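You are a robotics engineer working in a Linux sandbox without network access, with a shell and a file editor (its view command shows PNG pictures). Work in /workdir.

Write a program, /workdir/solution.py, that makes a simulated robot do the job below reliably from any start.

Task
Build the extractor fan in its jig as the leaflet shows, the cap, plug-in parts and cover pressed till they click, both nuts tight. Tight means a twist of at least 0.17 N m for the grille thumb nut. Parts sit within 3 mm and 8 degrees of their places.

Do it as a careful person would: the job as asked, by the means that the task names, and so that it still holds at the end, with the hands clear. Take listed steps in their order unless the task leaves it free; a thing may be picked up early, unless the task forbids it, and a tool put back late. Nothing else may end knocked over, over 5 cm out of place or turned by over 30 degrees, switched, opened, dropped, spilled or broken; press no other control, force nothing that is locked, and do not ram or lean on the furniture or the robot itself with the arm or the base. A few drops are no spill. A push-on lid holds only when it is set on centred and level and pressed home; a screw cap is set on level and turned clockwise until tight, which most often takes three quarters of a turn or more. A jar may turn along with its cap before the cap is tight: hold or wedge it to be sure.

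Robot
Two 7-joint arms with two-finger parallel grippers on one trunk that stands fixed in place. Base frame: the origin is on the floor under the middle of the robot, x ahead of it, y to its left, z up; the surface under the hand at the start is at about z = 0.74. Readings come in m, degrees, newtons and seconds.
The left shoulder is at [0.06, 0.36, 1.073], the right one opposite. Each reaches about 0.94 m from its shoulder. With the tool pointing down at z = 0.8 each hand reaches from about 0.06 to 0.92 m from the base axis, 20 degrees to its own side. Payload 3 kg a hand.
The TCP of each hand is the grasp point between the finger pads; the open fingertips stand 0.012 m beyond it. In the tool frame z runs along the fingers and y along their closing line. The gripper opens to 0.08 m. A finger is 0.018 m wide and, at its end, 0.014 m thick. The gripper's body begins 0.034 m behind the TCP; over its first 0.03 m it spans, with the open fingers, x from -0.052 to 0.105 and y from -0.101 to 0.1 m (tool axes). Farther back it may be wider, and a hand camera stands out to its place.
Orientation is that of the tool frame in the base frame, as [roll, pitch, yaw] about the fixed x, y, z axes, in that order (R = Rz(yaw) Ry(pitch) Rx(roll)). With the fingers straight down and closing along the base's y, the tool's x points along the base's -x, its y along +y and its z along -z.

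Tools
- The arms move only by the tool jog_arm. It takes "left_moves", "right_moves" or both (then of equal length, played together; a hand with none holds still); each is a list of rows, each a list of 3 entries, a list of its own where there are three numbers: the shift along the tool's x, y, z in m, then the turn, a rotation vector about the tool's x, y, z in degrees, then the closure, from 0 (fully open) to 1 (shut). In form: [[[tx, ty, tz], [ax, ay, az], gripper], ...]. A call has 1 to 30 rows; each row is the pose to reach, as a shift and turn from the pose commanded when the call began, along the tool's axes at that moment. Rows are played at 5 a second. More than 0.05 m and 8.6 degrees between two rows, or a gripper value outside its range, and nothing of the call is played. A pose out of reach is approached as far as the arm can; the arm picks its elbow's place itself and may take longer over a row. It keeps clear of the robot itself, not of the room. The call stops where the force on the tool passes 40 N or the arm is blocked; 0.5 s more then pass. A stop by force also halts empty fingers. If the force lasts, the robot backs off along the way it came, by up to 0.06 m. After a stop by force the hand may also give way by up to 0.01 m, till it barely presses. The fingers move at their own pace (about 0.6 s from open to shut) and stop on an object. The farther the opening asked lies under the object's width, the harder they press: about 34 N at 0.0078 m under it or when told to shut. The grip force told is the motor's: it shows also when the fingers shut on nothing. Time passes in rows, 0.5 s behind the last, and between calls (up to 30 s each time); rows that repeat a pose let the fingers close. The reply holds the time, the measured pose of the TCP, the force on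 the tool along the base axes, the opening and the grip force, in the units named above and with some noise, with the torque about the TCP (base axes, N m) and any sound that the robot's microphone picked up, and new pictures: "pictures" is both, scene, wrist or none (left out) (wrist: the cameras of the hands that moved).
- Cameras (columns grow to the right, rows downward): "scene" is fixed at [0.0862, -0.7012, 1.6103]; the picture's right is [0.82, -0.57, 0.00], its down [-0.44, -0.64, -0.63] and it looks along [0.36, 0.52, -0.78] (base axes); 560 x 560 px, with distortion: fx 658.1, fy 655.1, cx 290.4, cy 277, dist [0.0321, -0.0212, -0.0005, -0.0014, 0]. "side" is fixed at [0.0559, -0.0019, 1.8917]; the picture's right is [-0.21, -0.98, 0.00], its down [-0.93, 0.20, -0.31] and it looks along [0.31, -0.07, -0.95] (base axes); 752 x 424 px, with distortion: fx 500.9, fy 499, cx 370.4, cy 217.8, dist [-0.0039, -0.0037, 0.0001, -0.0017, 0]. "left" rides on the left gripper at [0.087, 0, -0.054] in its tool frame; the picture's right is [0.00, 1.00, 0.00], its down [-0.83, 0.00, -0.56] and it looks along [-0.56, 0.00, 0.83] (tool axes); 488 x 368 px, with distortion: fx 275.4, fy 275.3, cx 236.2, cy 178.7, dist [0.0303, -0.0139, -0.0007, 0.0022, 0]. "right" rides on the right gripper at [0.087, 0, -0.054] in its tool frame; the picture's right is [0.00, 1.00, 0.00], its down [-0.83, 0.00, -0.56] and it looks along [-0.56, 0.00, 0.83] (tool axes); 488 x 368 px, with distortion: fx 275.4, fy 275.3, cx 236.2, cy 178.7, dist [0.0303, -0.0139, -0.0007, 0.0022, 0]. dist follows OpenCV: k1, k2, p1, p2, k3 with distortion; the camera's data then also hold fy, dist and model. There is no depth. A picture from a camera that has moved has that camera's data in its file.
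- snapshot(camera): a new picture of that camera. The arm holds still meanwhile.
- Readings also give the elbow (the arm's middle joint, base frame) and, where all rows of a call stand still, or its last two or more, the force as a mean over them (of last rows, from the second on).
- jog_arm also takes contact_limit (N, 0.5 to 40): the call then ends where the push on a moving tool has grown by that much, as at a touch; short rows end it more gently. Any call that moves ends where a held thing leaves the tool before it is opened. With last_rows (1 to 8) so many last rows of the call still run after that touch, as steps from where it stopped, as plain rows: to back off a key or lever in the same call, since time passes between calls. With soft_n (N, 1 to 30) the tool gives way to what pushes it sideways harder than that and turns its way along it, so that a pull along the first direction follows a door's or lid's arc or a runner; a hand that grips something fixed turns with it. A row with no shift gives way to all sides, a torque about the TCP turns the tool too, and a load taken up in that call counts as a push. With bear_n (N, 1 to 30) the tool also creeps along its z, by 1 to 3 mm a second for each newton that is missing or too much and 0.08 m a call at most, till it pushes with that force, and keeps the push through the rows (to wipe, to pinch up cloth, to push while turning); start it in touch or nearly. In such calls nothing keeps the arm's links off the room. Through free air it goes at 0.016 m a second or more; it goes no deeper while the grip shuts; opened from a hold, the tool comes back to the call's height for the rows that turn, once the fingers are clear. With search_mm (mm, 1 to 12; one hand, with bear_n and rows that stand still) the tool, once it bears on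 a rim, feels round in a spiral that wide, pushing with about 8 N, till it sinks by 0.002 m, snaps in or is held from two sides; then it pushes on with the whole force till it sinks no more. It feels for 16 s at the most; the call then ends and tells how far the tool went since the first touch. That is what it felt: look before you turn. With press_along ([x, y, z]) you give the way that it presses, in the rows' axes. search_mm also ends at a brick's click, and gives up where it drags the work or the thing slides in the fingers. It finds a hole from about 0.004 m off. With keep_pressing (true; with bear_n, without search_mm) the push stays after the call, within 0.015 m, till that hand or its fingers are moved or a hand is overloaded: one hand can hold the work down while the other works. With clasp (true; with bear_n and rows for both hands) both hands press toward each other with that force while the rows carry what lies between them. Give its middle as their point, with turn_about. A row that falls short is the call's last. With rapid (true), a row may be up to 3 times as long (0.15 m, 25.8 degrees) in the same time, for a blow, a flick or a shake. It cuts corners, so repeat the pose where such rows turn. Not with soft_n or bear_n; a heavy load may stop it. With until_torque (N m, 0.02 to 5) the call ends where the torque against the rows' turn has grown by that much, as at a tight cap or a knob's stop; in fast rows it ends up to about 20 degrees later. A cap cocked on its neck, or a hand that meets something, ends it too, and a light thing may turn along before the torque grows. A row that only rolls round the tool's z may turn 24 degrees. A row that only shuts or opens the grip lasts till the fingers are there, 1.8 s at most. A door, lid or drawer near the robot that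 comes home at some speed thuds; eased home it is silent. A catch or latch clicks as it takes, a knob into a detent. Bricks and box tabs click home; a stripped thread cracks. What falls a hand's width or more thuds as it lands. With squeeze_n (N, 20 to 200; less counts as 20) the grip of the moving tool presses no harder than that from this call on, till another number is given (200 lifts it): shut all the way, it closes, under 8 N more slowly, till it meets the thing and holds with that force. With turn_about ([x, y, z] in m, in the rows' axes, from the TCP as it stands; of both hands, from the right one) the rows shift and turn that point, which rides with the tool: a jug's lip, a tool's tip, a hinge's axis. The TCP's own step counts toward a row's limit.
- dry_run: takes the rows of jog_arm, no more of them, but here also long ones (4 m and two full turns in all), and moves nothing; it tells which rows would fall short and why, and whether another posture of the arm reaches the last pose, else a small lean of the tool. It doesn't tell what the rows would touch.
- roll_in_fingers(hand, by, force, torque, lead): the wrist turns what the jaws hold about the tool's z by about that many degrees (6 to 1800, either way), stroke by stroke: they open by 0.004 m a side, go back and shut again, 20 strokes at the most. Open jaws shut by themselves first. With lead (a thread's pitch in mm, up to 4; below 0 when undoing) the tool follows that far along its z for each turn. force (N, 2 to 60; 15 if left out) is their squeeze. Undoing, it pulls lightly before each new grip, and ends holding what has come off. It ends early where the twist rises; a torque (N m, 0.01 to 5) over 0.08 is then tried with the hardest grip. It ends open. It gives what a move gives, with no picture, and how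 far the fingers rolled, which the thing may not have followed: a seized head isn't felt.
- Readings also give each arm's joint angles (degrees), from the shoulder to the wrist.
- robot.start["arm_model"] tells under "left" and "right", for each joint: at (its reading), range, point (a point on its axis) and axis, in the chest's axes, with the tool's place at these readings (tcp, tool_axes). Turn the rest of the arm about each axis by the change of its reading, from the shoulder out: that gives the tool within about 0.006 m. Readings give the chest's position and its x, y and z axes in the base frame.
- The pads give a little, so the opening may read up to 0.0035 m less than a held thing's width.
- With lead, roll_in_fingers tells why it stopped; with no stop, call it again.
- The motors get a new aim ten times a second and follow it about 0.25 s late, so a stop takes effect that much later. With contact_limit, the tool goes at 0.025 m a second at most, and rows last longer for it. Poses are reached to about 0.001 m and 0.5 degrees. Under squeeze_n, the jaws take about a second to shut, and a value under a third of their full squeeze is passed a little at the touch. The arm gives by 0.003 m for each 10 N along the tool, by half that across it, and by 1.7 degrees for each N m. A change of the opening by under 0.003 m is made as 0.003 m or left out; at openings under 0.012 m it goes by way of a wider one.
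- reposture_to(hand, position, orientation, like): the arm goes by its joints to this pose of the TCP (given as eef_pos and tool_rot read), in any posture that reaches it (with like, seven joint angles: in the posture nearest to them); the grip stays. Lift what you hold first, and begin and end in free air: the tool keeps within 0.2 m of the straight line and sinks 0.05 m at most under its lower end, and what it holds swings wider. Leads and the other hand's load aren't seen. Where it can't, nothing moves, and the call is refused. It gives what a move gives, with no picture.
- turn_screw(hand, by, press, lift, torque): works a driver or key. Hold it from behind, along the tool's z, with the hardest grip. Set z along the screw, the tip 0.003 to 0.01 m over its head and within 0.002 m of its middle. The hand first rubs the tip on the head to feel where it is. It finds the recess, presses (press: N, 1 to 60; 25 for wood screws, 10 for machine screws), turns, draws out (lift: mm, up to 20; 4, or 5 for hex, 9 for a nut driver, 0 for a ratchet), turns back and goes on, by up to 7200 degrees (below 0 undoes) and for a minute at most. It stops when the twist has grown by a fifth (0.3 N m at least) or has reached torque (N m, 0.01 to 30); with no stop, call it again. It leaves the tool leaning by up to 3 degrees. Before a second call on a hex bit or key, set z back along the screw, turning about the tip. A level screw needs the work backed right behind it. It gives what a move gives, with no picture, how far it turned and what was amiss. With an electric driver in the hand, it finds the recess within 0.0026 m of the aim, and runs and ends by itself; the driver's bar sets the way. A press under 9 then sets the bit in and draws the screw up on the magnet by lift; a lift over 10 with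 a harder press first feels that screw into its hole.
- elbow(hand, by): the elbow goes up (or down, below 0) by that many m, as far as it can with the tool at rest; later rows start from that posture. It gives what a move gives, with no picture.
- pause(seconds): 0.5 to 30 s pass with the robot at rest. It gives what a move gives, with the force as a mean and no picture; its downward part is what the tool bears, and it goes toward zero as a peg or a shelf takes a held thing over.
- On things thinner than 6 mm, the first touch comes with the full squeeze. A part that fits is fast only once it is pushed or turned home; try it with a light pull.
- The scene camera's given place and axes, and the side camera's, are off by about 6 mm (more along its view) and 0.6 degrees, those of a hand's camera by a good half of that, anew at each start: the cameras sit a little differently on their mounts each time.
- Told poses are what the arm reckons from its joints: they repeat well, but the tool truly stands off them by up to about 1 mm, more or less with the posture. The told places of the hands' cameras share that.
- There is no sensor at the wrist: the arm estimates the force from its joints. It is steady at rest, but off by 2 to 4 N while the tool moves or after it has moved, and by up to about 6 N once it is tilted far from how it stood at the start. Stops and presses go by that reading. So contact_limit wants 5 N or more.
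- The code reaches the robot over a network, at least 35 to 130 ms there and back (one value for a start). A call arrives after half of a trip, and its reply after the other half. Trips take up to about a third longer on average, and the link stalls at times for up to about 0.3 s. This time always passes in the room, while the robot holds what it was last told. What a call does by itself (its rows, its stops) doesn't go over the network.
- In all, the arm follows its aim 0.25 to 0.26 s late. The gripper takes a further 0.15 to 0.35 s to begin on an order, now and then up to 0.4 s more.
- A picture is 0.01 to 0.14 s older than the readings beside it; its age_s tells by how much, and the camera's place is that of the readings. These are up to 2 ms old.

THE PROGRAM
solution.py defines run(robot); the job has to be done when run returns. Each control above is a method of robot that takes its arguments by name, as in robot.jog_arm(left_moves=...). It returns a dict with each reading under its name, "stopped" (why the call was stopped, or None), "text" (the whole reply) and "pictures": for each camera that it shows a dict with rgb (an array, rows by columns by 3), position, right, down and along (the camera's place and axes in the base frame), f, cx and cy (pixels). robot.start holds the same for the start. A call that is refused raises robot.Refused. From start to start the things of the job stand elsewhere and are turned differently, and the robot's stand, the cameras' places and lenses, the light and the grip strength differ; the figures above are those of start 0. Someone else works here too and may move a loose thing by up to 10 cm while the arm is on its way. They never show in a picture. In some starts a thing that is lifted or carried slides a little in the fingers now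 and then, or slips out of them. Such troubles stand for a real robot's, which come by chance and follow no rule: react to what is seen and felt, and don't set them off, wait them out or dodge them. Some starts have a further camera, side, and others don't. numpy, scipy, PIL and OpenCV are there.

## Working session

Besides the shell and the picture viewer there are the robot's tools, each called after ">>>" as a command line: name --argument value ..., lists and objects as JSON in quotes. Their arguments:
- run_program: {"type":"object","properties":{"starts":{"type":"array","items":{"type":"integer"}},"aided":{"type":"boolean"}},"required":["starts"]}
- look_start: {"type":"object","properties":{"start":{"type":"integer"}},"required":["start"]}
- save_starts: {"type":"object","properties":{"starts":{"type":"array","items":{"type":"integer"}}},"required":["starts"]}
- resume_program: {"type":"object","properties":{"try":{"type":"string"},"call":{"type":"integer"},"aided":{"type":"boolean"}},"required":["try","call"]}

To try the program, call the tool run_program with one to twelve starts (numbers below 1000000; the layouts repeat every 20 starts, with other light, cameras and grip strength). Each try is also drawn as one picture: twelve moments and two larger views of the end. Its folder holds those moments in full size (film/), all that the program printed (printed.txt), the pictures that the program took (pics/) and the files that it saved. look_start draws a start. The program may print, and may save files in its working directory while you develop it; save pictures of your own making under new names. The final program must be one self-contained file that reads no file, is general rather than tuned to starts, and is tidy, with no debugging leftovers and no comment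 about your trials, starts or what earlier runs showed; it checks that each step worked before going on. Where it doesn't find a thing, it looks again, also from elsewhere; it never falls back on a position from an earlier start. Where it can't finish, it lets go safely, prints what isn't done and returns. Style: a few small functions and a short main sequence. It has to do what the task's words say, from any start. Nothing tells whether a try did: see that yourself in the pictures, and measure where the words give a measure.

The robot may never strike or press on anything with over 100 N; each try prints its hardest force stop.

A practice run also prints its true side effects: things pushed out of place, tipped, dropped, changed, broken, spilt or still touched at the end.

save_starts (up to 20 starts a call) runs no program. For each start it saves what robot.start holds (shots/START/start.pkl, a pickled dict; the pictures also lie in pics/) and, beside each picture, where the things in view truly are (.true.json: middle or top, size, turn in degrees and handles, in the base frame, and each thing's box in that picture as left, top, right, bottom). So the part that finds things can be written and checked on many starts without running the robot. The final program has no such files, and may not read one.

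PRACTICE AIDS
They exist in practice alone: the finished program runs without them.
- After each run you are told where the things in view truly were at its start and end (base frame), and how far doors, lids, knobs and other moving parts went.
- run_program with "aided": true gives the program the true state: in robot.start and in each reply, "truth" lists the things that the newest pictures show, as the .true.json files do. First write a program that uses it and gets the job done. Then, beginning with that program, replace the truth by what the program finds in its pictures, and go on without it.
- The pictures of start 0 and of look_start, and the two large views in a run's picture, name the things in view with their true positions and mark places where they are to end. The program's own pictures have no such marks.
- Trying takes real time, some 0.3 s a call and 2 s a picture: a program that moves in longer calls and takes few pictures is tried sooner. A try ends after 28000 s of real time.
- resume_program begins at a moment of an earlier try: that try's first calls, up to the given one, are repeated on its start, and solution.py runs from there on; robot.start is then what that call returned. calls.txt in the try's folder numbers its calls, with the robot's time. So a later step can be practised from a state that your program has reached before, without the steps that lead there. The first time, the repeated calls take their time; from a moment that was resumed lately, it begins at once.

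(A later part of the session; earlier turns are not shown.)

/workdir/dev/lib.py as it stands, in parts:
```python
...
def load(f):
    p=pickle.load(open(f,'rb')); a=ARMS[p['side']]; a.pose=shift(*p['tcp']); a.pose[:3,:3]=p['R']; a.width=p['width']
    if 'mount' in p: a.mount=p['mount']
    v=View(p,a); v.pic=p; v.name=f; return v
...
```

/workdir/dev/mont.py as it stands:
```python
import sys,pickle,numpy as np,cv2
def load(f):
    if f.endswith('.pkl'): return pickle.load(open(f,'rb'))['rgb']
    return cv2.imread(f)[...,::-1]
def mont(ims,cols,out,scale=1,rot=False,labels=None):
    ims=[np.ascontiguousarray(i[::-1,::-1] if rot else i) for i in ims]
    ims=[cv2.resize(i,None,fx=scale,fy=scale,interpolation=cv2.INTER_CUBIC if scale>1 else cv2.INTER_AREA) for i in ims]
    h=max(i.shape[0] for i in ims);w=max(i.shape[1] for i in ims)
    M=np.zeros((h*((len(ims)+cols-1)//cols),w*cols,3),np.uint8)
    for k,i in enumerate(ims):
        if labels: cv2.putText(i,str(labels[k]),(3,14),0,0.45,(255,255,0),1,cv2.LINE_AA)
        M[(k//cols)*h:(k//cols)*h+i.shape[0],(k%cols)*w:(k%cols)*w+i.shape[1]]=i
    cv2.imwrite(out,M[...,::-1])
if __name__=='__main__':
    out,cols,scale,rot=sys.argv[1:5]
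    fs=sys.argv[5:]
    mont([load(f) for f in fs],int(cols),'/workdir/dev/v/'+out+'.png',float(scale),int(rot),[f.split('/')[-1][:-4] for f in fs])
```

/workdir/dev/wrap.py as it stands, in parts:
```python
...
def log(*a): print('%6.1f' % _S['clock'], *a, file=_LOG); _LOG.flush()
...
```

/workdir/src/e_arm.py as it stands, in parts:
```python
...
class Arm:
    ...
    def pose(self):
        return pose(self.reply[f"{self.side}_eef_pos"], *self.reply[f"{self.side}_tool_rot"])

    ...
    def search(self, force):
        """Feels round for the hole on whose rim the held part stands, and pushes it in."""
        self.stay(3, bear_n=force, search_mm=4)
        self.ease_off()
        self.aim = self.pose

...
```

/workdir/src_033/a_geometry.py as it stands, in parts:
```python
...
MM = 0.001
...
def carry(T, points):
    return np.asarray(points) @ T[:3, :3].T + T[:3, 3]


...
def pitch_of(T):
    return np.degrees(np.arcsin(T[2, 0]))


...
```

>>> run_program --starts '[183,184,185,186,187,188,189,190]' --aided true

```text
start 183: the program ran to its end; ended at 2475 s after 1122 calls; force stops 0; side effects: none; picture: runs/039_start183/film.png
truly, at the start (base frame, m): fan motor middle [0.321, -0.015, 0.775], turned 95.0 degrees; fan impeller middle [0.294, 0.433, 0.753], turned 19.0 degrees; capacitor middle [0.557, -0.041, 0.753], turned 53.0 degrees; grille spacer middle [0.302, 0.088, 0.755], turned 26.0 degrees; grille spacer middle [0.274, 0.041, 0.755], turned 104.0 degrees; fan grille middle [0.53, 0.386, 0.749], turned -99.0 degrees; shaft cap middle [0.586, 0.188, 0.747], turned 42.0 degrees; timer module middle [0.374, -0.177, 0.748], turned 136.0 degrees; damp sensor middle [0.431, -0.243, 0.748], turned 73.0 degrees; terminal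 block middle [0.512, -0.056, 0.747], turned 61.0 degrees; wiring cover middle [0.483, -0.152, 0.756], turned -98.0 degrees; grille thumb nut middle [0.394, -0.084, 0.747], turned 98.0 degrees; grille thumb nut middle [0.62, 0.019, 0.747], turned 100.0 degrees; fan housing middle [0.445, 0.1, 0.807], turned -90.0 degrees; extractor fan leaflet middle [0.757, -0.003, 0.873], turned -88.0 degrees
truly, at the end (base frame, m): fan motor middle [0.445, 0.125, 0.797], turned 124.0 degrees; fan impeller middle [0.445, 0.124, 0.81], turned -45.0 degrees; capacitor middle [0.458, 0.031, 0.826], turned 93.0 degrees; grille spacer middle [0.494, 0.076, 0.828], turned -46.0 degrees; grille spacer middle [0.397, 0.175, 0.828], turned 164.0 degrees; fan grille middle [0.446, 0.124, 0.852], turned -91.0 degrees; shaft cap middle [0.445, 0.125, 0.83], turned 80.0 degrees; timer module middle [0.399, 0.031, 0.825], turned -91.0 degrees; damp sensor middle [0.428, 0.031, 0.825], turned 92.0 degrees; wiring cover middle [0.444, 0.031, 0.829], turned -91.0 degrees; grille thumb nut middle [0.494, 0.075, 0.855], turned 85.0 degrees; grille thumb nut middle [0.397, 0.174, 0.855], turned -71.0 degrees
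Trying again: dropped on purpose.
Trying again: dropped on purpose.
Trying again: dropped on purpose.
Trying again: the left hand was stopped on its way.
Trying again: the right hand fell short.
Trying again: dropped on purpose.
Trying again: dropped on purpose.
Trying again: dropped on purpose.
Trying again: dropped on purpose.

start 184: the program ran to its end; ended at 1803 s after 774 calls; force stops 0; side effects: none; picture: runs/039_start184/film.png
truly, at the start (base frame, m): fan motor middle [0.48, 0.142, 0.775], turned 40.0 degrees; fan impeller middle [0.472, 0.285, 0.753], turned 157.0 degrees; capacitor middle [0.778, -0.139, 0.753], turned 149.0 degrees; grille spacer middle [0.62, -0.18, 0.755], turned -180.0 degrees; grille spacer middle [0.522, -0.053, 0.755], turned -108.0 degrees; fan grille middle [0.548, 0.494, 0.749], turned -114.0 degrees; shaft cap middle [0.623, 0.288, 0.747], turned -159.0 degrees; timer module middle [0.46, -0.107, 0.748], turned 26.0 degrees; damp sensor middle [0.722, -0.172, 0.748], turned -60.0 degrees; terminal block middle [0.653, -0.218, 0.747], turned -10.0 degrees; wiring cover middle [0.64, -0.095, 0.756], turned -40.0 degrees; grille thumb nut middle [0.739, -0.077, 0.747], turned -10.0 degrees; grille thumb nut middle [0.459, -0.044, 0.747], turned 29.0 degrees; fan housing middle [0.645, 0.1, 0.807], turned -90.0 degrees
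truly, at the end (base frame, m): fan motor middle [0.645, 0.125, 0.797], turned 39.0 degrees; fan impeller middle [0.645, 0.125, 0.81], turned 135.0 degrees; capacitor middle [0.658, 0.03, 0.826], turned -64.0 degrees; grille spacer middle [0.597, 0.174, 0.828], turned -149.0 degrees; grille spacer middle [0.694, 0.075, 0.828], turned 143.0 degrees; fan grille middle [0.645, 0.125, 0.852], turned -91.0 degrees; timer module middle [0.599, 0.031, 0.825], turned 88.0 degrees; damp sensor middle [0.628, 0.031, 0.825], turned 1.0 degrees; terminal block middle [0.689, 0.03, 0.825], turned 89.0 degrees; wiring cover middle [0.644, 0.031, 0.829], turned -90.0 degrees; grille thumb nut middle [0.694, 0.075, 0.855], turned -24.0 degrees; grille thumb nut middle [0.596, 0.174, 0.855], turned 6.0 degrees
Trying again: the damp sensor is not where it was.
Trying again: dropped on purpose.
Trying again: dropped on purpose.
Trying again: dropped on purpose.
Trying again: dropped on purpose.

start 185: the program ran to its end; ended at 3699 s after 1694 calls; force stops 0; side effects: fn timer on the floor; picture: runs/039_start185/film.png
truly, at the start (base frame, m): fan motor middle [0.347, 0.196, 0.775], turned 166.0 degrees; fan impeller middle [0.544, 0.338, 0.753], turned -30.0 degrees; capacitor middle [0.335, -0.048, 0.753], turned -106.0 degrees; grille spacer middle [0.513, -0.201, 0.755], turned -70.0 degrees; grille spacer middle [0.662, -0.031, 0.755], turned 10.0 degrees; fan grille middle [0.715, 0.358, 0.749], turned 10.0 degrees; shaft cap middle [0.484, 0.244, 0.747], turned 167.0 degrees; timer module middle [0.363, 0.025, 0.748], turned 12.0 degrees; damp sensor middle [0.404, -0.364, 0.748], turned 58.0 degrees; terminal block middle [0.559, -0.258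, 0.747], turned 83.0 degrees; wiring cover middle [0.513, -0.379, 0.756], turned 168.0 degrees; grille thumb nut middle [0.367, -0.096, 0.747], turned -145.0 degrees; grille thumb nut middle [0.44, -0.14, 0.747], turned 137.0 degrees; fan housing middle [0.495, 0.05, 0.807], turned -90.0 degrees; extractor fan leaflet middle [0.802, -0.023, 0.873], turned -91.0 degrees
truly, at the end (base frame, m): fan motor middle [0.496, 0.076, 0.797], turned 153.0 degrees; fan impeller middle [0.496, 0.075, 0.81], turned -53.0 degrees; capacitor middle [0.042, 0.195, 0.055], turned 171.0 degrees; grille spacer middle [0.447, 0.124, 0.828], turned -42.0 degrees; grille spacer middle [0.545, 0.027, 0.828], turned -39.0 degrees; fan grille middle [0.496, 0.076, 0.852], turned -90.0 degrees; shaft cap middle [0.496, 0.076, 0.83], turned 33.0 degrees; timer module middle [-1.021, 0.726, 0.012], turned 14.0 degrees; damp sensor middle [0.48, -0.019, 0.825], turned 179.0 degrees; terminal block middle [0.541, -0.019, 0.825], turned 90.0 degrees; wiring cover middle [0.496, -0.019, 0.829], turned -89.0 degrees; grille thumb nut middle [0.545, 0.026, 0.855], turned -139.0 degrees; grille thumb nut middle [0.446, 0.124, 0.855], turned 126.0 degrees
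Trying again: dropped on purpose.
Trying again: dropped on purpose.
Trying again: dropped on purpose.
Trying again: the fingers missed the shaft cap.
Trying again: dropped on purpose.
Trying again: the hand met something on its way to the damp sensor.
Trying again: the left hand fell short.
Trying again: dropped on purpose.
Trying again: the timer module was not found.
Trying again: the timer module was not found.
Trying again: the timer module was not found.
Trying again: the timer module was not found.
Trying again: the timer module was not found.
Trying again: the timer module was not found.
Trying again: the timer module was not found.
Trying again: the timer module was not found.
FAILED timer module the timer module was not found
Trying again: the terminal block slipped out of the fingers.
Trying again: dropped on purpose.
Trying again: the capacitor was not found.
Trying again: the capacitor was not found.
Trying again: the capacitor was not found.
Trying again: the capacitor was not found.
Trying again: the capacitor was not found.
Trying again: the capacitor was not found.
Trying again: the capacitor was not found.
Trying again: the capacitor was not found.
Trying again: the capacitor was not found.
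FAILED capacitor the capacitor was not found
Trying again: dropped on purpose.
Trying again: dropped on purpose.
Trying again: dropped on purpose.
Trying again: dropped on purpose.

start 186: the program ran to its end; ended at 2734 s after 1310 calls; force stops 0; side effects: none; picture: runs/039_start186/film.png
truly, at the start (base frame, m): fan motor middle [0.493, 0.297, 0.775], turned -128.0 degrees; fan impeller middle [0.653, 0.394, 0.753], turned -7.0 degrees; capacitor middle [0.743, 0.029, 0.753], turned 154.0 degrees; grille spacer middle [0.467, 0.101, 0.755], turned 128.0 degrees; grille spacer middle [0.381, -0.234, 0.755], turned -85.0 degrees; fan grille middle [0.711, 0.191, 0.749], turned 97.0 degrees; shaft cap middle [0.416, 0.097, 0.747], turned -91.0 degrees; timer module middle [0.572, -0.356, 0.748], turned 3.0 degrees; damp sensor middle [0.524, 0.192, 0.748], turned 89.0 degrees; terminal block middle [0.447, -0.075, 0.747], turned 61.0 degrees; wiring cover middle [0.787, -0.307, 0.756], turned 8.0 degrees; grille thumb nut middle [0.725, -0.157, 0.747], turned 144.0 degrees; grille thumb nut middle [0.44, -0.415, 0.747], turned -140.0 degrees; fan housing middle [0.595, 0.0, 0.807], turned -90.0 degrees
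truly, at the end (base frame, m): fan motor middle [0.595, 0.025, 0.797], turned -147.0 degrees; fan impeller middle [0.596, 0.024, 0.81], turned -45.0 degrees; capacitor middle [0.608, -0.069, 0.826], turned -113.0 degrees; grille spacer middle [0.547, 0.074, 0.828], turned 130.0 degrees; grille spacer middle [0.643, -0.024, 0.828], turned -56.0 degrees; fan grille middle [0.595, 0.025, 0.852], turned 89.0 degrees; shaft cap middle [0.595, 0.025, 0.83], turned 105.0 degrees; timer module middle [0.549, -0.069, 0.825], turned 89.0 degrees; damp sensor middle [0.578, -0.069, 0.825], turned -1.0 degrees; terminal block middle [0.639, -0.07, 0.825], turned 89.0 degrees; wiring cover middle [0.594, -0.069, 0.829], turned 89.0 degrees; grille thumb nut middle [0.644, -0.025, 0.855], turned 23.0 degrees; grille thumb nut middle [0.547, 0.074, 0.855], turned -106.0 degrees
Trying again: dropped on purpose.
Trying again: dropped on purpose.
Trying again: the shaft cap was not found.
Trying again: the shaft cap was not found.
Trying again: the shaft cap slipped out of the fingers.
Trying again: dropped on purpose.
Trying again: the terminal block slipped out of the fingers.
Trying again: dropped on purpose.
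Trying again: dropped on purpose.
Trying again: the wiring cover slipped out of the fingers.
Trying again: dropped on purpose.
Trying again: dropped on purpose.

start 187: the program ran to its end; ended at 853 s after 373 calls; force stops 0; side effects: fn motor on the floor; picture: runs/039_start187/film.png
truly, at the start (base frame, m): fan motor middle [0.277, -0.027, 0.775], turned -48.0 degrees; fan impeller middle [0.344, 0.371, 0.753], turned -151.0 degrees; capacitor middle [0.302, -0.339, 0.753], turned -113.0 degrees; grille spacer middle [0.351, -0.059, 0.755], turned -90.0 degrees; grille spacer middle [0.347, -0.165, 0.755], turned 38.0 degrees; fan grille middle [0.509, 0.313, 0.749], turned -88.0 degrees; shaft cap middle [0.289, 0.203, 0.747], turned -171.0 degrees; timer module middle [0.315, 0.053, 0.748], turned -45.0 degrees; damp sensor middle [0.584, -0.392, 0.748], turned -20.0 degrees; terminal block middle [0.393, -0.155, 0.747], turned 10.0 degrees; wiring cover middle [0.588, -0.152, 0.756], turned 64.0 degrees; grille thumb nut middle [0.314, -0.234, 0.747], turned 48.0 degrees; grille thumb nut middle [0.516, -0.281, 0.747], turned -37.0 degrees; extractor fan leaflet middle [0.762, 0.132, 0.873], turned -95.0 degrees; fan housing middle [0.495, 0.05, 0.807], turned -90.0 degrees
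truly, at the end (base frame, m): fan motor middle [0.904, 0.163, 0.021], turned 114.0 degrees; fan impeller middle [0.344, 0.371, 0.753], turned -151.0 degrees; capacitor middle [0.302, -0.339, 0.753], turned -113.0 degrees; grille spacer middle [0.351, -0.059, 0.755], turned -90.0 degrees; grille spacer middle [0.347, -0.165, 0.755], turned 38.0 degrees; fan grille middle [0.509, 0.313, 0.749], turned -88.0 degrees; shaft cap middle [0.289, 0.203, 0.747], turned -171.0 degrees; timer module middle [0.315, 0.053, 0.748], turned -45.0 degrees; damp sensor middle [0.584, -0.392, 0.748], turned -20.0 degrees; terminal block middle [0.393, -0.155, 0.747], turned 10.0 degrees; wiring cover middle [0.588, -0.152, 0.756], turned 64.0 degrees; grille thumb nut middle [0.314, -0.234, 0.747], turned 48.0 degrees; grille thumb nut middle [0.516, -0.281, 0.747], turned -37.0 degrees
Trying again: dropped on purpose.
Trying again: the motor was not found.
Trying again: the motor was not found.
Trying again: the motor was not found.
Trying again: the motor was not found.
Trying again: the motor was not found.
Trying again: the motor was not found.
Trying again: the motor was not found.
Trying again: the motor was not found.
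Trying again: the motor was not found.
FAILED motor the motor was not found

start 188: the program ran to its end; ended at 2210 s after 1090 calls; force stops 0; side effects: fn spacer1 on the floor; picture: runs/039_start188/film.png
truly, at the start (base frame, m): fan motor middle [0.545, 0.227, 0.775], turned 18.0 degrees; fan impeller middle [0.325, 0.222, 0.753], turned 45.0 degrees; capacitor middle [0.511, -0.156, 0.753], turned -58.0 degrees; grille spacer middle [0.36, -0.332, 0.755], turned 58.0 degrees; grille spacer middle [0.329, 0.015, 0.755], turned 17.0 degrees; fan grille middle [0.412, 0.409, 0.749], turned -2.0 degrees; shaft cap middle [0.456, 0.22, 0.747], turned -117.0 degrees; timer module middle [0.509, -0.344, 0.748], turned -157.0 degrees; damp sensor middle [0.304, -0.261, 0.748], turned -169.0 degrees; terminal block middle [0.339, 0.104, 0.747], turned 137.0 degrees; wiring cover middle [0.63, -0.031, 0.756], turned 11.0 degrees; grille thumb nut middle [0.299, -0.023, 0.747], turned 173.0 degrees; grille thumb nut middle [0.326, -0.082, 0.747], turned 164.0 degrees; fan housing middle [0.495, 0.05, 0.807], turned -90.0 degrees; extractor fan leaflet middle [0.811, 0.079, 0.873], turned -82.0 degrees
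truly, at the end (base frame, m): fan motor middle [0.495, 0.076, 0.797], turned -41.0 degrees; fan impeller middle [0.496, 0.076, 0.81], turned 0.0 degrees; capacitor middle [0.509, -0.018, 0.826], turned -119.0 degrees; grille spacer middle [0.544, 0.027, 0.828], turned 89.0 degrees; grille spacer middle [0.079, 0.145, 0.007], turned -24.0 degrees; fan grille middle [0.412, 0.409, 0.749], turned -2.0 degrees; shaft cap middle [0.495, 0.076, 0.83], turned 90.0 degrees; timer module middle [0.45, -0.019, 0.825], turned -89.0 degrees; damp sensor middle [0.479, -0.019, 0.825], turned -90.0 degrees; terminal block middle [0.54, -0.019, 0.825], turned 90.0 degrees; wiring cover middle [0.495, -0.019, 0.829], turned 90.0 degrees; grille thumb nut middle [0.299, -0.023, 0.747], turned 173.0 degrees; grille thumb nut middle [0.326, -0.082, 0.747], turned 164.0 degrees
Trying again: dropped on purpose.
Trying again: dropped on purpose.
Trying again: the impeller is not where it was.
Trying again: dropped on purpose.
Trying again: the shaft cap was not found.
Trying again: no hand gets at the wiring cover.
Trying again: dropped on purpose.
Trying again: dropped on purpose.
Trying again: the spacer was not found.
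Trying again: the spacer was not found.
Trying again: the spacer was not found.
Trying again: the spacer was not found.
Trying again: the spacer was not found.
Trying again: the spacer was not found.
Trying again: the spacer was not found.
Trying again: the spacer was not found.
Trying again: the spacer was not found.
Trying again: the spacer was not found.
FAILED spacer the spacer was not found

start 189: the program ran to its end; ended at 859 s after 374 calls; force stops 0; side effects: fn motor on the floor; picture: runs/039_start189/film.png
truly, at the start (base frame, m): fan motor middle [0.397, 0.22, 0.775], turned 67.0 degrees; fan impeller middle [0.452, 0.118, 0.753], turned 171.0 degrees; capacitor middle [0.569, -0.192, 0.753], turned 17.0 degrees; grille spacer middle [0.569, -0.283, 0.755], turned 48.0 degrees; grille spacer middle [0.507, -0.382, 0.755], turned -70.0 degrees; fan grille middle [0.524, 0.314, 0.749], turned -48.0 degrees; shaft cap middle [0.726, -0.096, 0.747], turned 61.0 degrees; timer module middle [0.786, -0.413, 0.748], turned -169.0 degrees; damp sensor middle [0.711, -0.317, 0.748], turned -140.0 degrees; terminal block middle [0.42, 0.004, 0.747], turned -25.0 degrees; wiring cover middle [0.517, -0.267, 0.756], turned -4.0 degrees; grille thumb nut middle [0.463, -0.166, 0.747], turned 121.0 degrees; grille thumb nut middle [0.429, -0.351, 0.747], turned -158.0 degrees; fan housing middle [0.595, -0.05, 0.807], turned -90.0 degrees
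truly, at the end (base frame, m): fan motor middle [0.575, 0.437, 0.021], turned 59.0 degrees; fan impeller middle [0.452, 0.118, 0.753], turned 171.0 degrees; capacitor middle [0.569, -0.192, 0.753], turned 17.0 degrees; grille spacer middle [0.569, -0.283, 0.755], turned 48.0 degrees; grille spacer middle [0.507, -0.382, 0.755], turned -70.0 degrees; fan grille middle [0.524, 0.314, 0.749], turned -48.0 degrees; shaft cap middle [0.726, -0.096, 0.747], turned 61.0 degrees; timer module middle [0.786, -0.413, 0.748], turned -169.0 degrees; damp sensor middle [0.711, -0.317, 0.748], turned -140.0 degrees; terminal block middle [0.42, 0.004, 0.747], turned -25.0 degrees; wiring cover middle [0.517, -0.267, 0.756], turned -4.0 degrees; grille thumb nut middle [0.463, -0.166, 0.747], turned 121.0 degrees; grille thumb nut middle [0.429, -0.351, 0.747], turned -158.0 degrees
Trying again: dropped on purpose.
Trying again: the motor was not found.
Trying again: the motor was not found.
Trying again: the motor was not found.
Trying again: the motor was not found.
Trying again: the motor was not found.
Trying again: the motor was not found.
Trying again: the motor was not found.
Trying again: the motor was not found.
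Trying again: the motor was not found.
FAILED motor the motor was not found

start 190: the program ran to its end; ended at 3482 s after 1504 calls; force stops 0; side effects: fn nose on the floor; fn can is still touched; picture: runs/039_start190/film.png
truly, at the start (base frame, m): fan motor middle [0.519, 0.265, 0.775], turned -55.0 degrees; fan impeller middle [0.408, 0.189, 0.753], turned 135.0 degrees; capacitor middle [0.392, 0.048, 0.753], turned -86.0 degrees; grille spacer middle [0.726, -0.358, 0.755], turned 109.0 degrees; grille spacer middle [0.419, -0.346, 0.755], turned 43.0 degrees; fan grille middle [0.703, 0.303, 0.749], turned 46.0 degrees; shaft cap middle [0.354, 0.069, 0.747], turned 73.0 degrees; timer module middle [0.48, -0.182, 0.748], turned 38.0 degrees; damp sensor middle [0.355, -0.231, 0.748], turned 26.0 degrees; terminal block middle [0.482, -0.374, 0.747], turned 9.0 degrees; wiring cover middle [0.564, -0.239, 0.756], turned 176.0 degrees; grille thumb nut middle [0.396, -0.275, 0.747], turned 30.0 degrees; grille thumb nut middle [0.665, -0.096, 0.747], turned 10.0 degrees; fan housing middle [0.545, 0.0, 0.807], turned -90.0 degrees
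truly, at the end (base frame, m): fan motor middle [0.545, 0.025, 0.797], turned -81.0 degrees; fan impeller middle [0.545, 0.025, 0.81], turned 132.0 degrees; capacitor middle [0.105, 0.005, 0.153], turned 41.0 degrees; grille spacer middle [0.497, 0.074, 0.828], turned 14.0 degrees; grille spacer middle [0.594, -0.024, 0.828], turned 89.0 degrees; fan grille middle [0.546, 0.025, 0.852], turned 89.0 degrees; shaft cap middle [0.153, 0.401, 0.01], turned 174.0 degrees; timer module middle [0.499, -0.068, 0.825], turned 90.0 degrees; damp sensor middle [0.528, -0.069, 0.825], turned 88.0 degrees; terminal block middle [0.589, -0.07, 0.825], turned 89.0 degrees; wiring cover middle [0.544, -0.069, 0.829], turned 90.0 degrees; grille thumb nut middle [0.594, -0.025, 0.855], turned 48.0 degrees; grille thumb nut middle [0.497, 0.075, 0.855], turned -104.0 degrees
Trying again: dropped on purpose.
Trying again: dropped on purpose.
Trying again: the shaft cap was not found.
Trying again: the shaft cap was not found.
Trying again: the shaft cap was not found.
Trying again: the shaft cap was not found.
Trying again: the shaft cap was not found.
Trying again: the shaft cap was not found.
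Trying again: the shaft cap was not found.
Trying again: the shaft cap was not found.
Trying again: the shaft cap was not found.
FAILED shaft cap the shaft cap was not found
Trying again: the damp sensor slipped out of the fingers.
Trying again: dropped on purpose.
Trying again: dropped on purpose.
Trying again: the capacitor was not found.
Trying again: the capacitor was not found.
Trying again: the capacitor was not found.
Trying again: the capacitor was not found.
Trying again: the capacitor was not found.
Trying again: the capacitor was not found.
Trying again: the capacitor was not found.
Trying again: the capacitor was not found.
Trying again: the capacitor was not found.
FAILED capacitor the capacitor was not found
Trying again: dropped on purpose.
Trying again: the grille slipped out of the fingers.
Trying again: dropped on purpose.
Trying again: the thumb nut is not where it was.
Trying again: the thumb nut slipped out of the fingers.
```

```bash
cd /workdir && grep -B5 -E "SETBACK.*(stopped on|fell short)" runs/039_start183/log.txt | cut -c1-270; echo; grep -B4 -E "SETBACK.*(missed|met some|fell short)" runs/039_start185/log.txt | cut -c1-250
```

```text
 578.6 GRIP v082 shaft cap [-0.21  0.12  0.  ] hit 0.41 err [0.6 1.1 0. ] yaw -27.0 tilt 85
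 578.6 PLAN set_down 366 left [693.55 416.01 759.21] twist -80 pitch 52 ease 1.00 bonus -0.01 
 580.2    . l follow<go<route              [699.8 355.9 808.3] [-180.0, 30.4, 59.9] w18.1 F [-0.4, 0.5, 1.1] miss [ 0.3  0.4 -0. ] q [   5   48  -14   87   37   71 -146] 
 583.0    . l follow<route<set_down        [694.  415.4 808.3] [-179.8, -52.0, 60.0] w18.1 F [-0.8, -0.2, 1.1] miss [ 0.4 -0.6 -0. ] q [  62   70  -59  119   12    8 -101] 
 583.8    . l follow<go<route              [694.9 418.6 776.8] [179.8, -52.0, 60.6] w18.1 F [-1.4, 0.3, 0.8] miss [1.3 2.6 2.6] q [  60   74  -57  117   15    7 -100] the left forearm leant on something, up to 22 N
 583.8 SETBACK Setback the left hand was stopped on its way
--
 842.7 PLAN set_down 359 right [ 546.14 -344.58  763.3 ] twist 103 pitch 52 ease 1.00 bonus -0.02 
 844.2    . r follow<go<route              [ 379.8 -170.4  811. ] [180.0, 30.0, 44.7] w23.3 F [0.4, 0.5, -2.4] miss [-0.2  0.  -0.2] q [  32   16    1  140   -8   53 -186] 
 848.8    . r follow<route<set_down        [ 546.9 -344.9  810.7] [-179.7, -44.6, -30.0] w23.3 F [-1.0, -0.2, 0.5] miss [ 0.8 -0.3 -0.5] q [  61   44  -42  152   21  -32 -137] 
 849.6    . r follow<route<set_down        [ 545.7 -344.4  810.6] [-179.7, -50.2, -30.2] w23.3 F [-1.2, 1.7, 0.8] miss [-0.4  0.2 -0.6] q [  76   59  -56  153    4  -33 -108] 
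 850.4    . r follow<go<route              [ 545.5 -345.   804.7] [179.4, -50.7, -30.0] w23.3 F [-0.6, 1.7, 0.5] miss [-0.6 -0.4 26.4] q [  76   61  -56  153    5  -32 -108] right hand out of reach, approached as far as the arm can: row 1 (row 1: joint 6 at its end (1 i
 850.4 SETBACK Setback the right hand fell short

 516.0    . l follow<go<take               [378.7 426.2 779.7] [180.0, -0.2, -135.3] w30.4 F [1.6, -1.2, -0.1] miss [-0.2 -0.3 -0.3] q [  6  12  -9 165  31   4  11] 
 517.7    . l feel<take<fetch              [379.2 425.7 755.4] [-179.9, -0.1, -134.9] w30.4 F [1.0, -1.0, 1.0] miss [ 0.3 -0.8  0.4] q [ -6  18   3 163  37  -2   5] 
 519.3    . l stay<set_fingers<take        [379.2 426.  755.3] [-179.8, -0.1, -134.9] w13.3 F [1.7, -1.5, 0.9] miss [ 0.3 -0.5  0.3] q [ -6  18   3 163  37  -2   5] 
 520.7    . l stay<set_fingers<take        [379.2 426.  755.3] [-179.8, -0.1, -134.9] w29.3 F [1.6, -1.4, 0.6] miss [ 0.3 -0.5  0.3] q [ -6  18   3 163  37  -2   5] 
 520.7 SETBACK Setback the fingers missed the shaft cap
--
 848.7 SIGHT v116 damp sensor like 0.83 n 1 hits [0.9  0.78] up -0 moved [ 1.07 -0.5 ] err [-0.8 -0.6  0. ] yaw 177.0 tilt 90
 848.7 LETTER v116 damp sensor up -0 2.191
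 849.8    . r follow<go<take               [ 607.2 -257.5  781.7] [-179.8, 30.2, 159.0] w27.0 F [-0.7, 0.5, 2.7] miss [ 0.4 -1.1  0.2] q [ 46  40 -21 130  56 -13  -4] 
 851.1    . r feel<take<fetch              [ 606.5 -257.3  775. ] [-179.9, 30.0, 158.9] w27.0 F [1.2, 2.4, 3.1] miss [-0.3 -0.9 18.5] q [ 44  40 -19 130  55 -14  -4] stopped in row 3 (right hand): the force on the tool changed by as much as was asked
 851.1 SETBACK Setback the hand met something on its way to the damp sensor
--
1138.2 PLAN set_down 548 left [544.48 343.65 761.74] twist -103 pitch 52 ease 1.00 bonus -0.01 
1139.7    . l follow<go<route              [534.9 330.4 810.4] [179.9, 29.9, 31.1] w23.2 F [-0.2, -1.2, 0.4] miss [-0.5 -0.2 -0.5] q [ -25   29   24  122    4   57 -153] 
1143.9    . l follow<route<set_down        [544.3 343.6 811.6] [-179.4, -52.2, 29.9] w23.2 F [0.4, -3.1, -3.9] miss [-0.2 -0.1  0.7] q [  79   63  -58  154    3  -33 -104] 
1145.5    . l follow<go<route              [544.3 343.6 811.6] [-179.4, -52.2, 29.9] w23.2 F [0.5, -3.1, -3.9] miss [-0.2 -0.1 34.9] q [  79   63  -58  154    3  -33 -104] left hand out of reach, approached as far as the arm can: row 1 (row 1: joint 
1145.5 SETBACK Setback the left hand fell short
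```

```bash
cd /workdir && grep -h DROP runs/039_start*/log.txt | cut -c8-110 | sort | awk '{$1=""; print}' | head -60; grep -E "DROP shaft|STOCK|SETBACK" runs/039_start186/log.txt | cut -c1-100 | sed -n 4,12p; grep -B8 -E "no hand gets" runs/039_start188/log.txt | cut -c1-160
```

```text
 capacitor from 102 [([0.624, -0.346, 0.749], 90)]
 capacitor from 103 [([0.042, 0.195, 0.055], 90)]
 capacitor from 104 [([0.795, -0.053, 0.749], 90)]
 capacitor from 114 [([0.636, 0.094, 0.749], 90)]
 capacitor from 115 [([0.105, 0.002, 0.154], 14)]
 damp sensor from 106 [([0.468, 0.413, 0.748], 90)]
 damp sensor from 92 [([0.451, -0.376, 0.748], 90)]
 damp sensor from 95 [([0.616, -0.259, 0.748], 90)]
 grille from 102 [([0.706, 0.356, 0.749], 0)]
 grille from 126 [([0.7, 0.195, 0.749], 0)]
 grille from 92 [([0.555, 0.502, 0.749], 0)]
 impeller from 101 [([0.324, 0.229, 0.753], 0)]
 impeller from 101 [([0.524, 0.344, 0.753], 0)]
 impeller from 102 [([0.475, 0.543, 0.753], 0)]
 motor from 101 [([0.506, 0.279, 0.775], 0)]
 motor from 103 [([0.546, 0.212, 0.775], 0)]
 motor from 120 [([0.468, 0.241, 0.775], 0)]
 motor from 122 [([0.276, -0.035, 0.775], 0)]
 motor from 122 [([0.929, 0.106, 0.021], 90)]
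 motor from 126 [([0.519, 0.346, 0.021], 90)]
 motor from 92 [([0.314, 0.178, 0.775], 0)]
 shaft cap from 106 [([0.609, 0.18, 0.75], 85)]
 shaft cap from 108 [([0.156, 0.4, 0.01], 90)]
 shaft cap from 114 [([0.376, 0.421, 0.75], 90)]
 shaft cap from 119 [([0.532, 0.289, 0.897], 17)]
 shaft cap from 122 [([0.467, 0.081, 0.747], 0)]
 spacer from 107 [([0.513, -0.201, 0.755], 0), ([0.662, 0.057, 0.747], 90)]
 spacer from 116 [([0.36, -0.332, 0.755], 0), ([0.073, 0.148, 0.016], 131)]
 spacer from 128 [([0.327, 0.111, 0.755], 0), ([0.274, 0.041, 0.755], 0)]
 spacer from 92 [([0.641, -0.412, 0.747], 90), ([0.419, -0.346, 0.755], 0)]
 terminal block from 109 [([0.633, 0.408, 0.747], 90)]
 terminal block from 99 [([0.507, -0.342, 0.747], 90)]
 thumb nut from 100 []
 thumb nut from 103 []
 thumb nut from 106 [([0.394, -0.084, 0.747], 0), ([0.64, 0.342, 0.747], 180)]
 thumb nut from 120 [([0.367, -0.096, 0.747], 0), ([0.424, -0.203, 0.747], 0)]
 timer module from 128 [([-0.996, 0.711, 0.018], 122)]
 wiring cover from 101 [([0.659, -0.191, 0.756], 0)]
 wiring cover from 120 [([0.699, -0.373, 0.756], 0)]
 wiring cover from 125 [([0.529, -0.4, 0.756], 0)]
 wiring cover from 91 [([0.661, -0.279, 0.756], 0)]
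 348.7 DROP shaft cap from 122 [([0.467, 0.081, 0.747], 0)]
 348.7 SETBACK Setback dropped on purpose
 407.3 STOCK 10 clutter [] [('grille', 0.711, 0.19, 1), ('wiring cover', 0.786, -0.307, 1), ('termin
 407.3 SETBACK Setback the shaft cap was not found
 483.9 STOCK 10 clutter [] [('grille', 0.712, 0.19, 1), ('wiring cover', 0.787, -0.308, 1), ('termin
 483.9 SETBACK Setback the shaft cap was not found
 558.0 STOCK 11 clutter [[0.82, -0.29]] [('grille', 0.712, 0.19, 1), ('wiring cover', 0.786, -0.307,
 621.6 SETBACK Setback the shaft cap slipped out of the fingers
 685.5 STOCK 11 clutter [[0.82, -0.3]] [('grille', 0.712, 0.19, 1), ('wiring cover', 0.786, -0.308, 
1192.4    . r stay<bear<press_home         [510.8 -18.1 852. ] [179.9, 0.0, -179.6] w0.0 F [-8.0, -2.9, 29.7] miss [ 1.2  0.7 -0.2] q [ 46  23  -8 124   6  34  
1194.7    . r stay<ease_off<press_home     [509.7 -19.  852.3] [-179.9, -0.1, -179.6] w0.0 F [-1.1, 2.5, -0.5] miss [ 0.1 -0.2  0.1] q [ 46  23  -9 124   6  34 
1195.7    . r follow<go<press_home         [509.7 -19.1 871.6] [-179.9, -0.1, -179.6] w0.0 F [-1.3, 0.7, -2.3] miss [ 0.1 -0.3 -0.8] q [ 46  20  -9 124   5  36 
1195.7 HOME capacitor clicked False
1195.7 PART wiring cover
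1195.7 PLAN fetch 8 None None 
1195.7 PLAN way_aside 32 None None 
1195.7 PLAN way_aside 960 None None 
1195.7 SETBACK Setback no hand gets at the wiring cover
```

```bash
cd /workdir/dev && cat > d48.py <<'EOF'
from lib import *
import re
start=pickle.load(open('../shots/0/start.pkl','rb'))
R=[]
for a in sys.argv[1:]:
  for f in sorted(glob.glob('../runs/%s*/log.txt'%a)):
    for l in open(f):
        m=re.search(r'\. ([lr]) (\S+) +\[(.*?)\] \[(.*?)\] w.* q \[(.*?)\](.*)',l)
        if m and m.group(2).startswith(('follow','feel')):
            T=pose(np.array(m.group(3).split(),float)*MM,*map(float,m.group(4).split(','))); s=1 if m.group(1)=='l' else -1
            span=carry(inv(T),[0.06,.36*s,1.073])+[0,0,.207]; r=norm(span[:2])-.088; reach=np.hypot(span[2],r)
            ang=np.degrees(np.arctan2(r,-span[2])); beta=np.degrees(np.arccos(np.clip((reach**2+.393**2-.327**2)/(2*reach*.393),-1,1)))
            R.append((ang,beta,reach,pitch_of(T),'joint 6' in m.group(6),'leant' in m.group(6),T[2,3],*map(float,m.group(5).split())))
R=np.array(R); q=R[:,7:]; pred=R[:,0]-R[:,1]-12
ok=abs(q[:,4])<15; print(len(R),'resid',np.percentile((q[:,5]-pred)[ok],[1,10,50,90,99]))
print('joint6 cases',np.sort(pred[R[:,4]>0]).round()); print('leant',R[R[:,5]>0][:,[0,1,2,3,6]],q[R[:,5]>0],pred[R[:,5]>0])
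for lo in range(-60,40,10):
    k=(pred>=lo)&(pred<lo+10)
    if k.any(): print(lo,k.sum(),'limit',int(R[k,4].sum()),'|q3| pct',np.percentile(abs(q[k,2]),[50,90,100]),'q2 max',q[k,1].max(),'|q5|',np.percentile(abs(q[k,4]),[50,90,100]))
k=(q[:,1]>62)&(abs(q[:,2])>40); print('low elbow',k.sum(),np.c_[pred,R[:,2],R[:,3],q][k][::max(1,k.sum()//15)].round(2))
EOF
OMP_NUM_THREADS=1 python d48.py 030 031 033 037 039; grep -E "STOCK" ../runs/039_start183/log.txt | sed -n 4p | cut -c1-700
```

```text
19002 resid [-0.54 -0.29  0.23  0.88  1.47]
joint6 cases [-33. -33. -33. -33. -32. -32. -32.]
leant [[ 74.81  38.44   0.53 -30.1    0.78]
 [ 74.23  38.43   0.53 -30.     0.78]
 [ 76.14  38.71   0.52 -30.     0.8 ]
 [ 58.83  40.05   0.51  52.     0.78]
 [ 60.77  40.99   0.5   51.8    0.8 ]] [[  80.   76.  -64.  109.   56.   39.   54.]
 [  80.   76.  -64.  109.   57.   39.   54.]
 [  80.   74.  -65.  110.   56.   40.   54.]
 [  60.   74.  -57.  117.   15.    7. -100.]
 [  62.   70.  -59.  119.   13.    8. -102.]] [24.37 23.79 25.43  6.78  7.78]
-60 33 limit 0 |q3| pct [42. 47. 50.] q2 max 38.0 |q5| [152. 155. 158.]
-50 24 limit 0 |q3| pct [ 34.   94.9 113. ] q2 max 43.0 |q5| [147.5 152.7 156. ]
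-40 51 limit 7 |q3| pct [ 22. 104. 118.] q2 max 80.0 |q5| [129. 139. 152.]
-30 175 limit 0 |q3| pct [ 30.   63.2 108. ] q2 max 82.0 |q5| [ 34.  126.6 139. ]
-20 172 limit 0 |q3| pct [26.5 61.  75. ] q2 max 74.0 |q5| [ 39.5 109.9 119. ]
-10 218 limit 0 |q3| pct [35. 54. 94.] q2 max 50.0 |q5| [ 53.   90.3 104. ]
0 391 limit 0 |q3| pct [17. 50. 65.] q2 max 74.0 |q5| [26. 68. 83.]
10 1319 limit 0 |q3| pct [13. 45. 90.] q2 max 71.0 |q5| [18. 53. 80.]
20 2049 limit 0 |q3| pct [ 14.  39. 110.] q2 max 77.0 |q5| [11. 39. 71.]
30 4600 limit 0 |q3| pct [ 13.  36. 109.] q2 max 78.0 |q5| [ 8. 28. 66.]
low elbow 103 [[   9.36    0.49   52.     59.     63.    -54.    119.    -32.     12.    -61.  ]
 [  33.11    0.49  -15.1    47.     66.    -66.    117.     59.     53.     70.  ]
 [  13.44    0.52  -29.8    56.     65.    -50.    111.     46.     20.     46.  ]
 [ -16.93    0.37   51.9    92.     67.    -65.    146.    -16.    -17.    -78.  ]
 [  25.88    0.52  -30.2    81.     74.    -66.    110.     55.     40.     54.  ]
 [  64.62    0.66  -20.1    92.     72.    -66.     72.     44.     74.     93.  ]
 [ -19.77    0.42   51.9    77.     73.    -70.    132.    -38.    -22.    -64.  ]
 [  56.48    0.69   -0.2    53.     73.    -45.     58.     48.     65.     27.  ]
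 [ -28.85    0.44   51.8    62.     73.    -66.    131.    -25.    -31.    -84.  ]
 [  83.24    0.58   51.9   -56.     65.     51.     99.    -24.     88.     40.  ]
 [  18.01    0.38   51.8    74.     68.    -62.    143.     26.     20.    -93.  ]
 [ -13.34    0.32   52.    106.     63.    -61.    155.      3.    -13.    -88.  ]
 [ -25.47    0.42   51.9    72.     74.    -69.    134.    -31.    -28.    -73.  ]
 [   6.78    0.51   52.     60.     74.    -57.    117.     15.      7.   -100.  ]
 [  95.92    0.64   51.8    28.     64.    -41.     81.     26.    101.    -22.  ]
 [  10.48    0.5    52.2    64.     67.    -60.    120.      1.     10.    -91.  ]
 [ -22.89    0.37   52.1    83.     67.    -61.    145.     -6.    -23.    -92.  ]
 [  22.05    0.42   52.     68.     63.    -56.    136.      2.     22.    -71.  ]]
 521.9 STOCK 11 clutter [] [('grille', 0.531, 0.386, 1), ('wiring cover', 0.483, -0.151, 1), ('terminal block', 0.512, -0.056, 0), ('timer module', 0.373, -0.175, 0), ('damp sensor', 0.431, -0.242, 0), ('thumb nut', 0.621, 0.02, 1), ('thumb nut', 0.394, -0.084, 1), ('spacer', 0.302, 0.086, 1), ('shaft cap', 0.61, 0.181, 1), ('spacer', 0.274, 0.041, 1), ('capacitor', 0.556, -0.04, 1)]
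```

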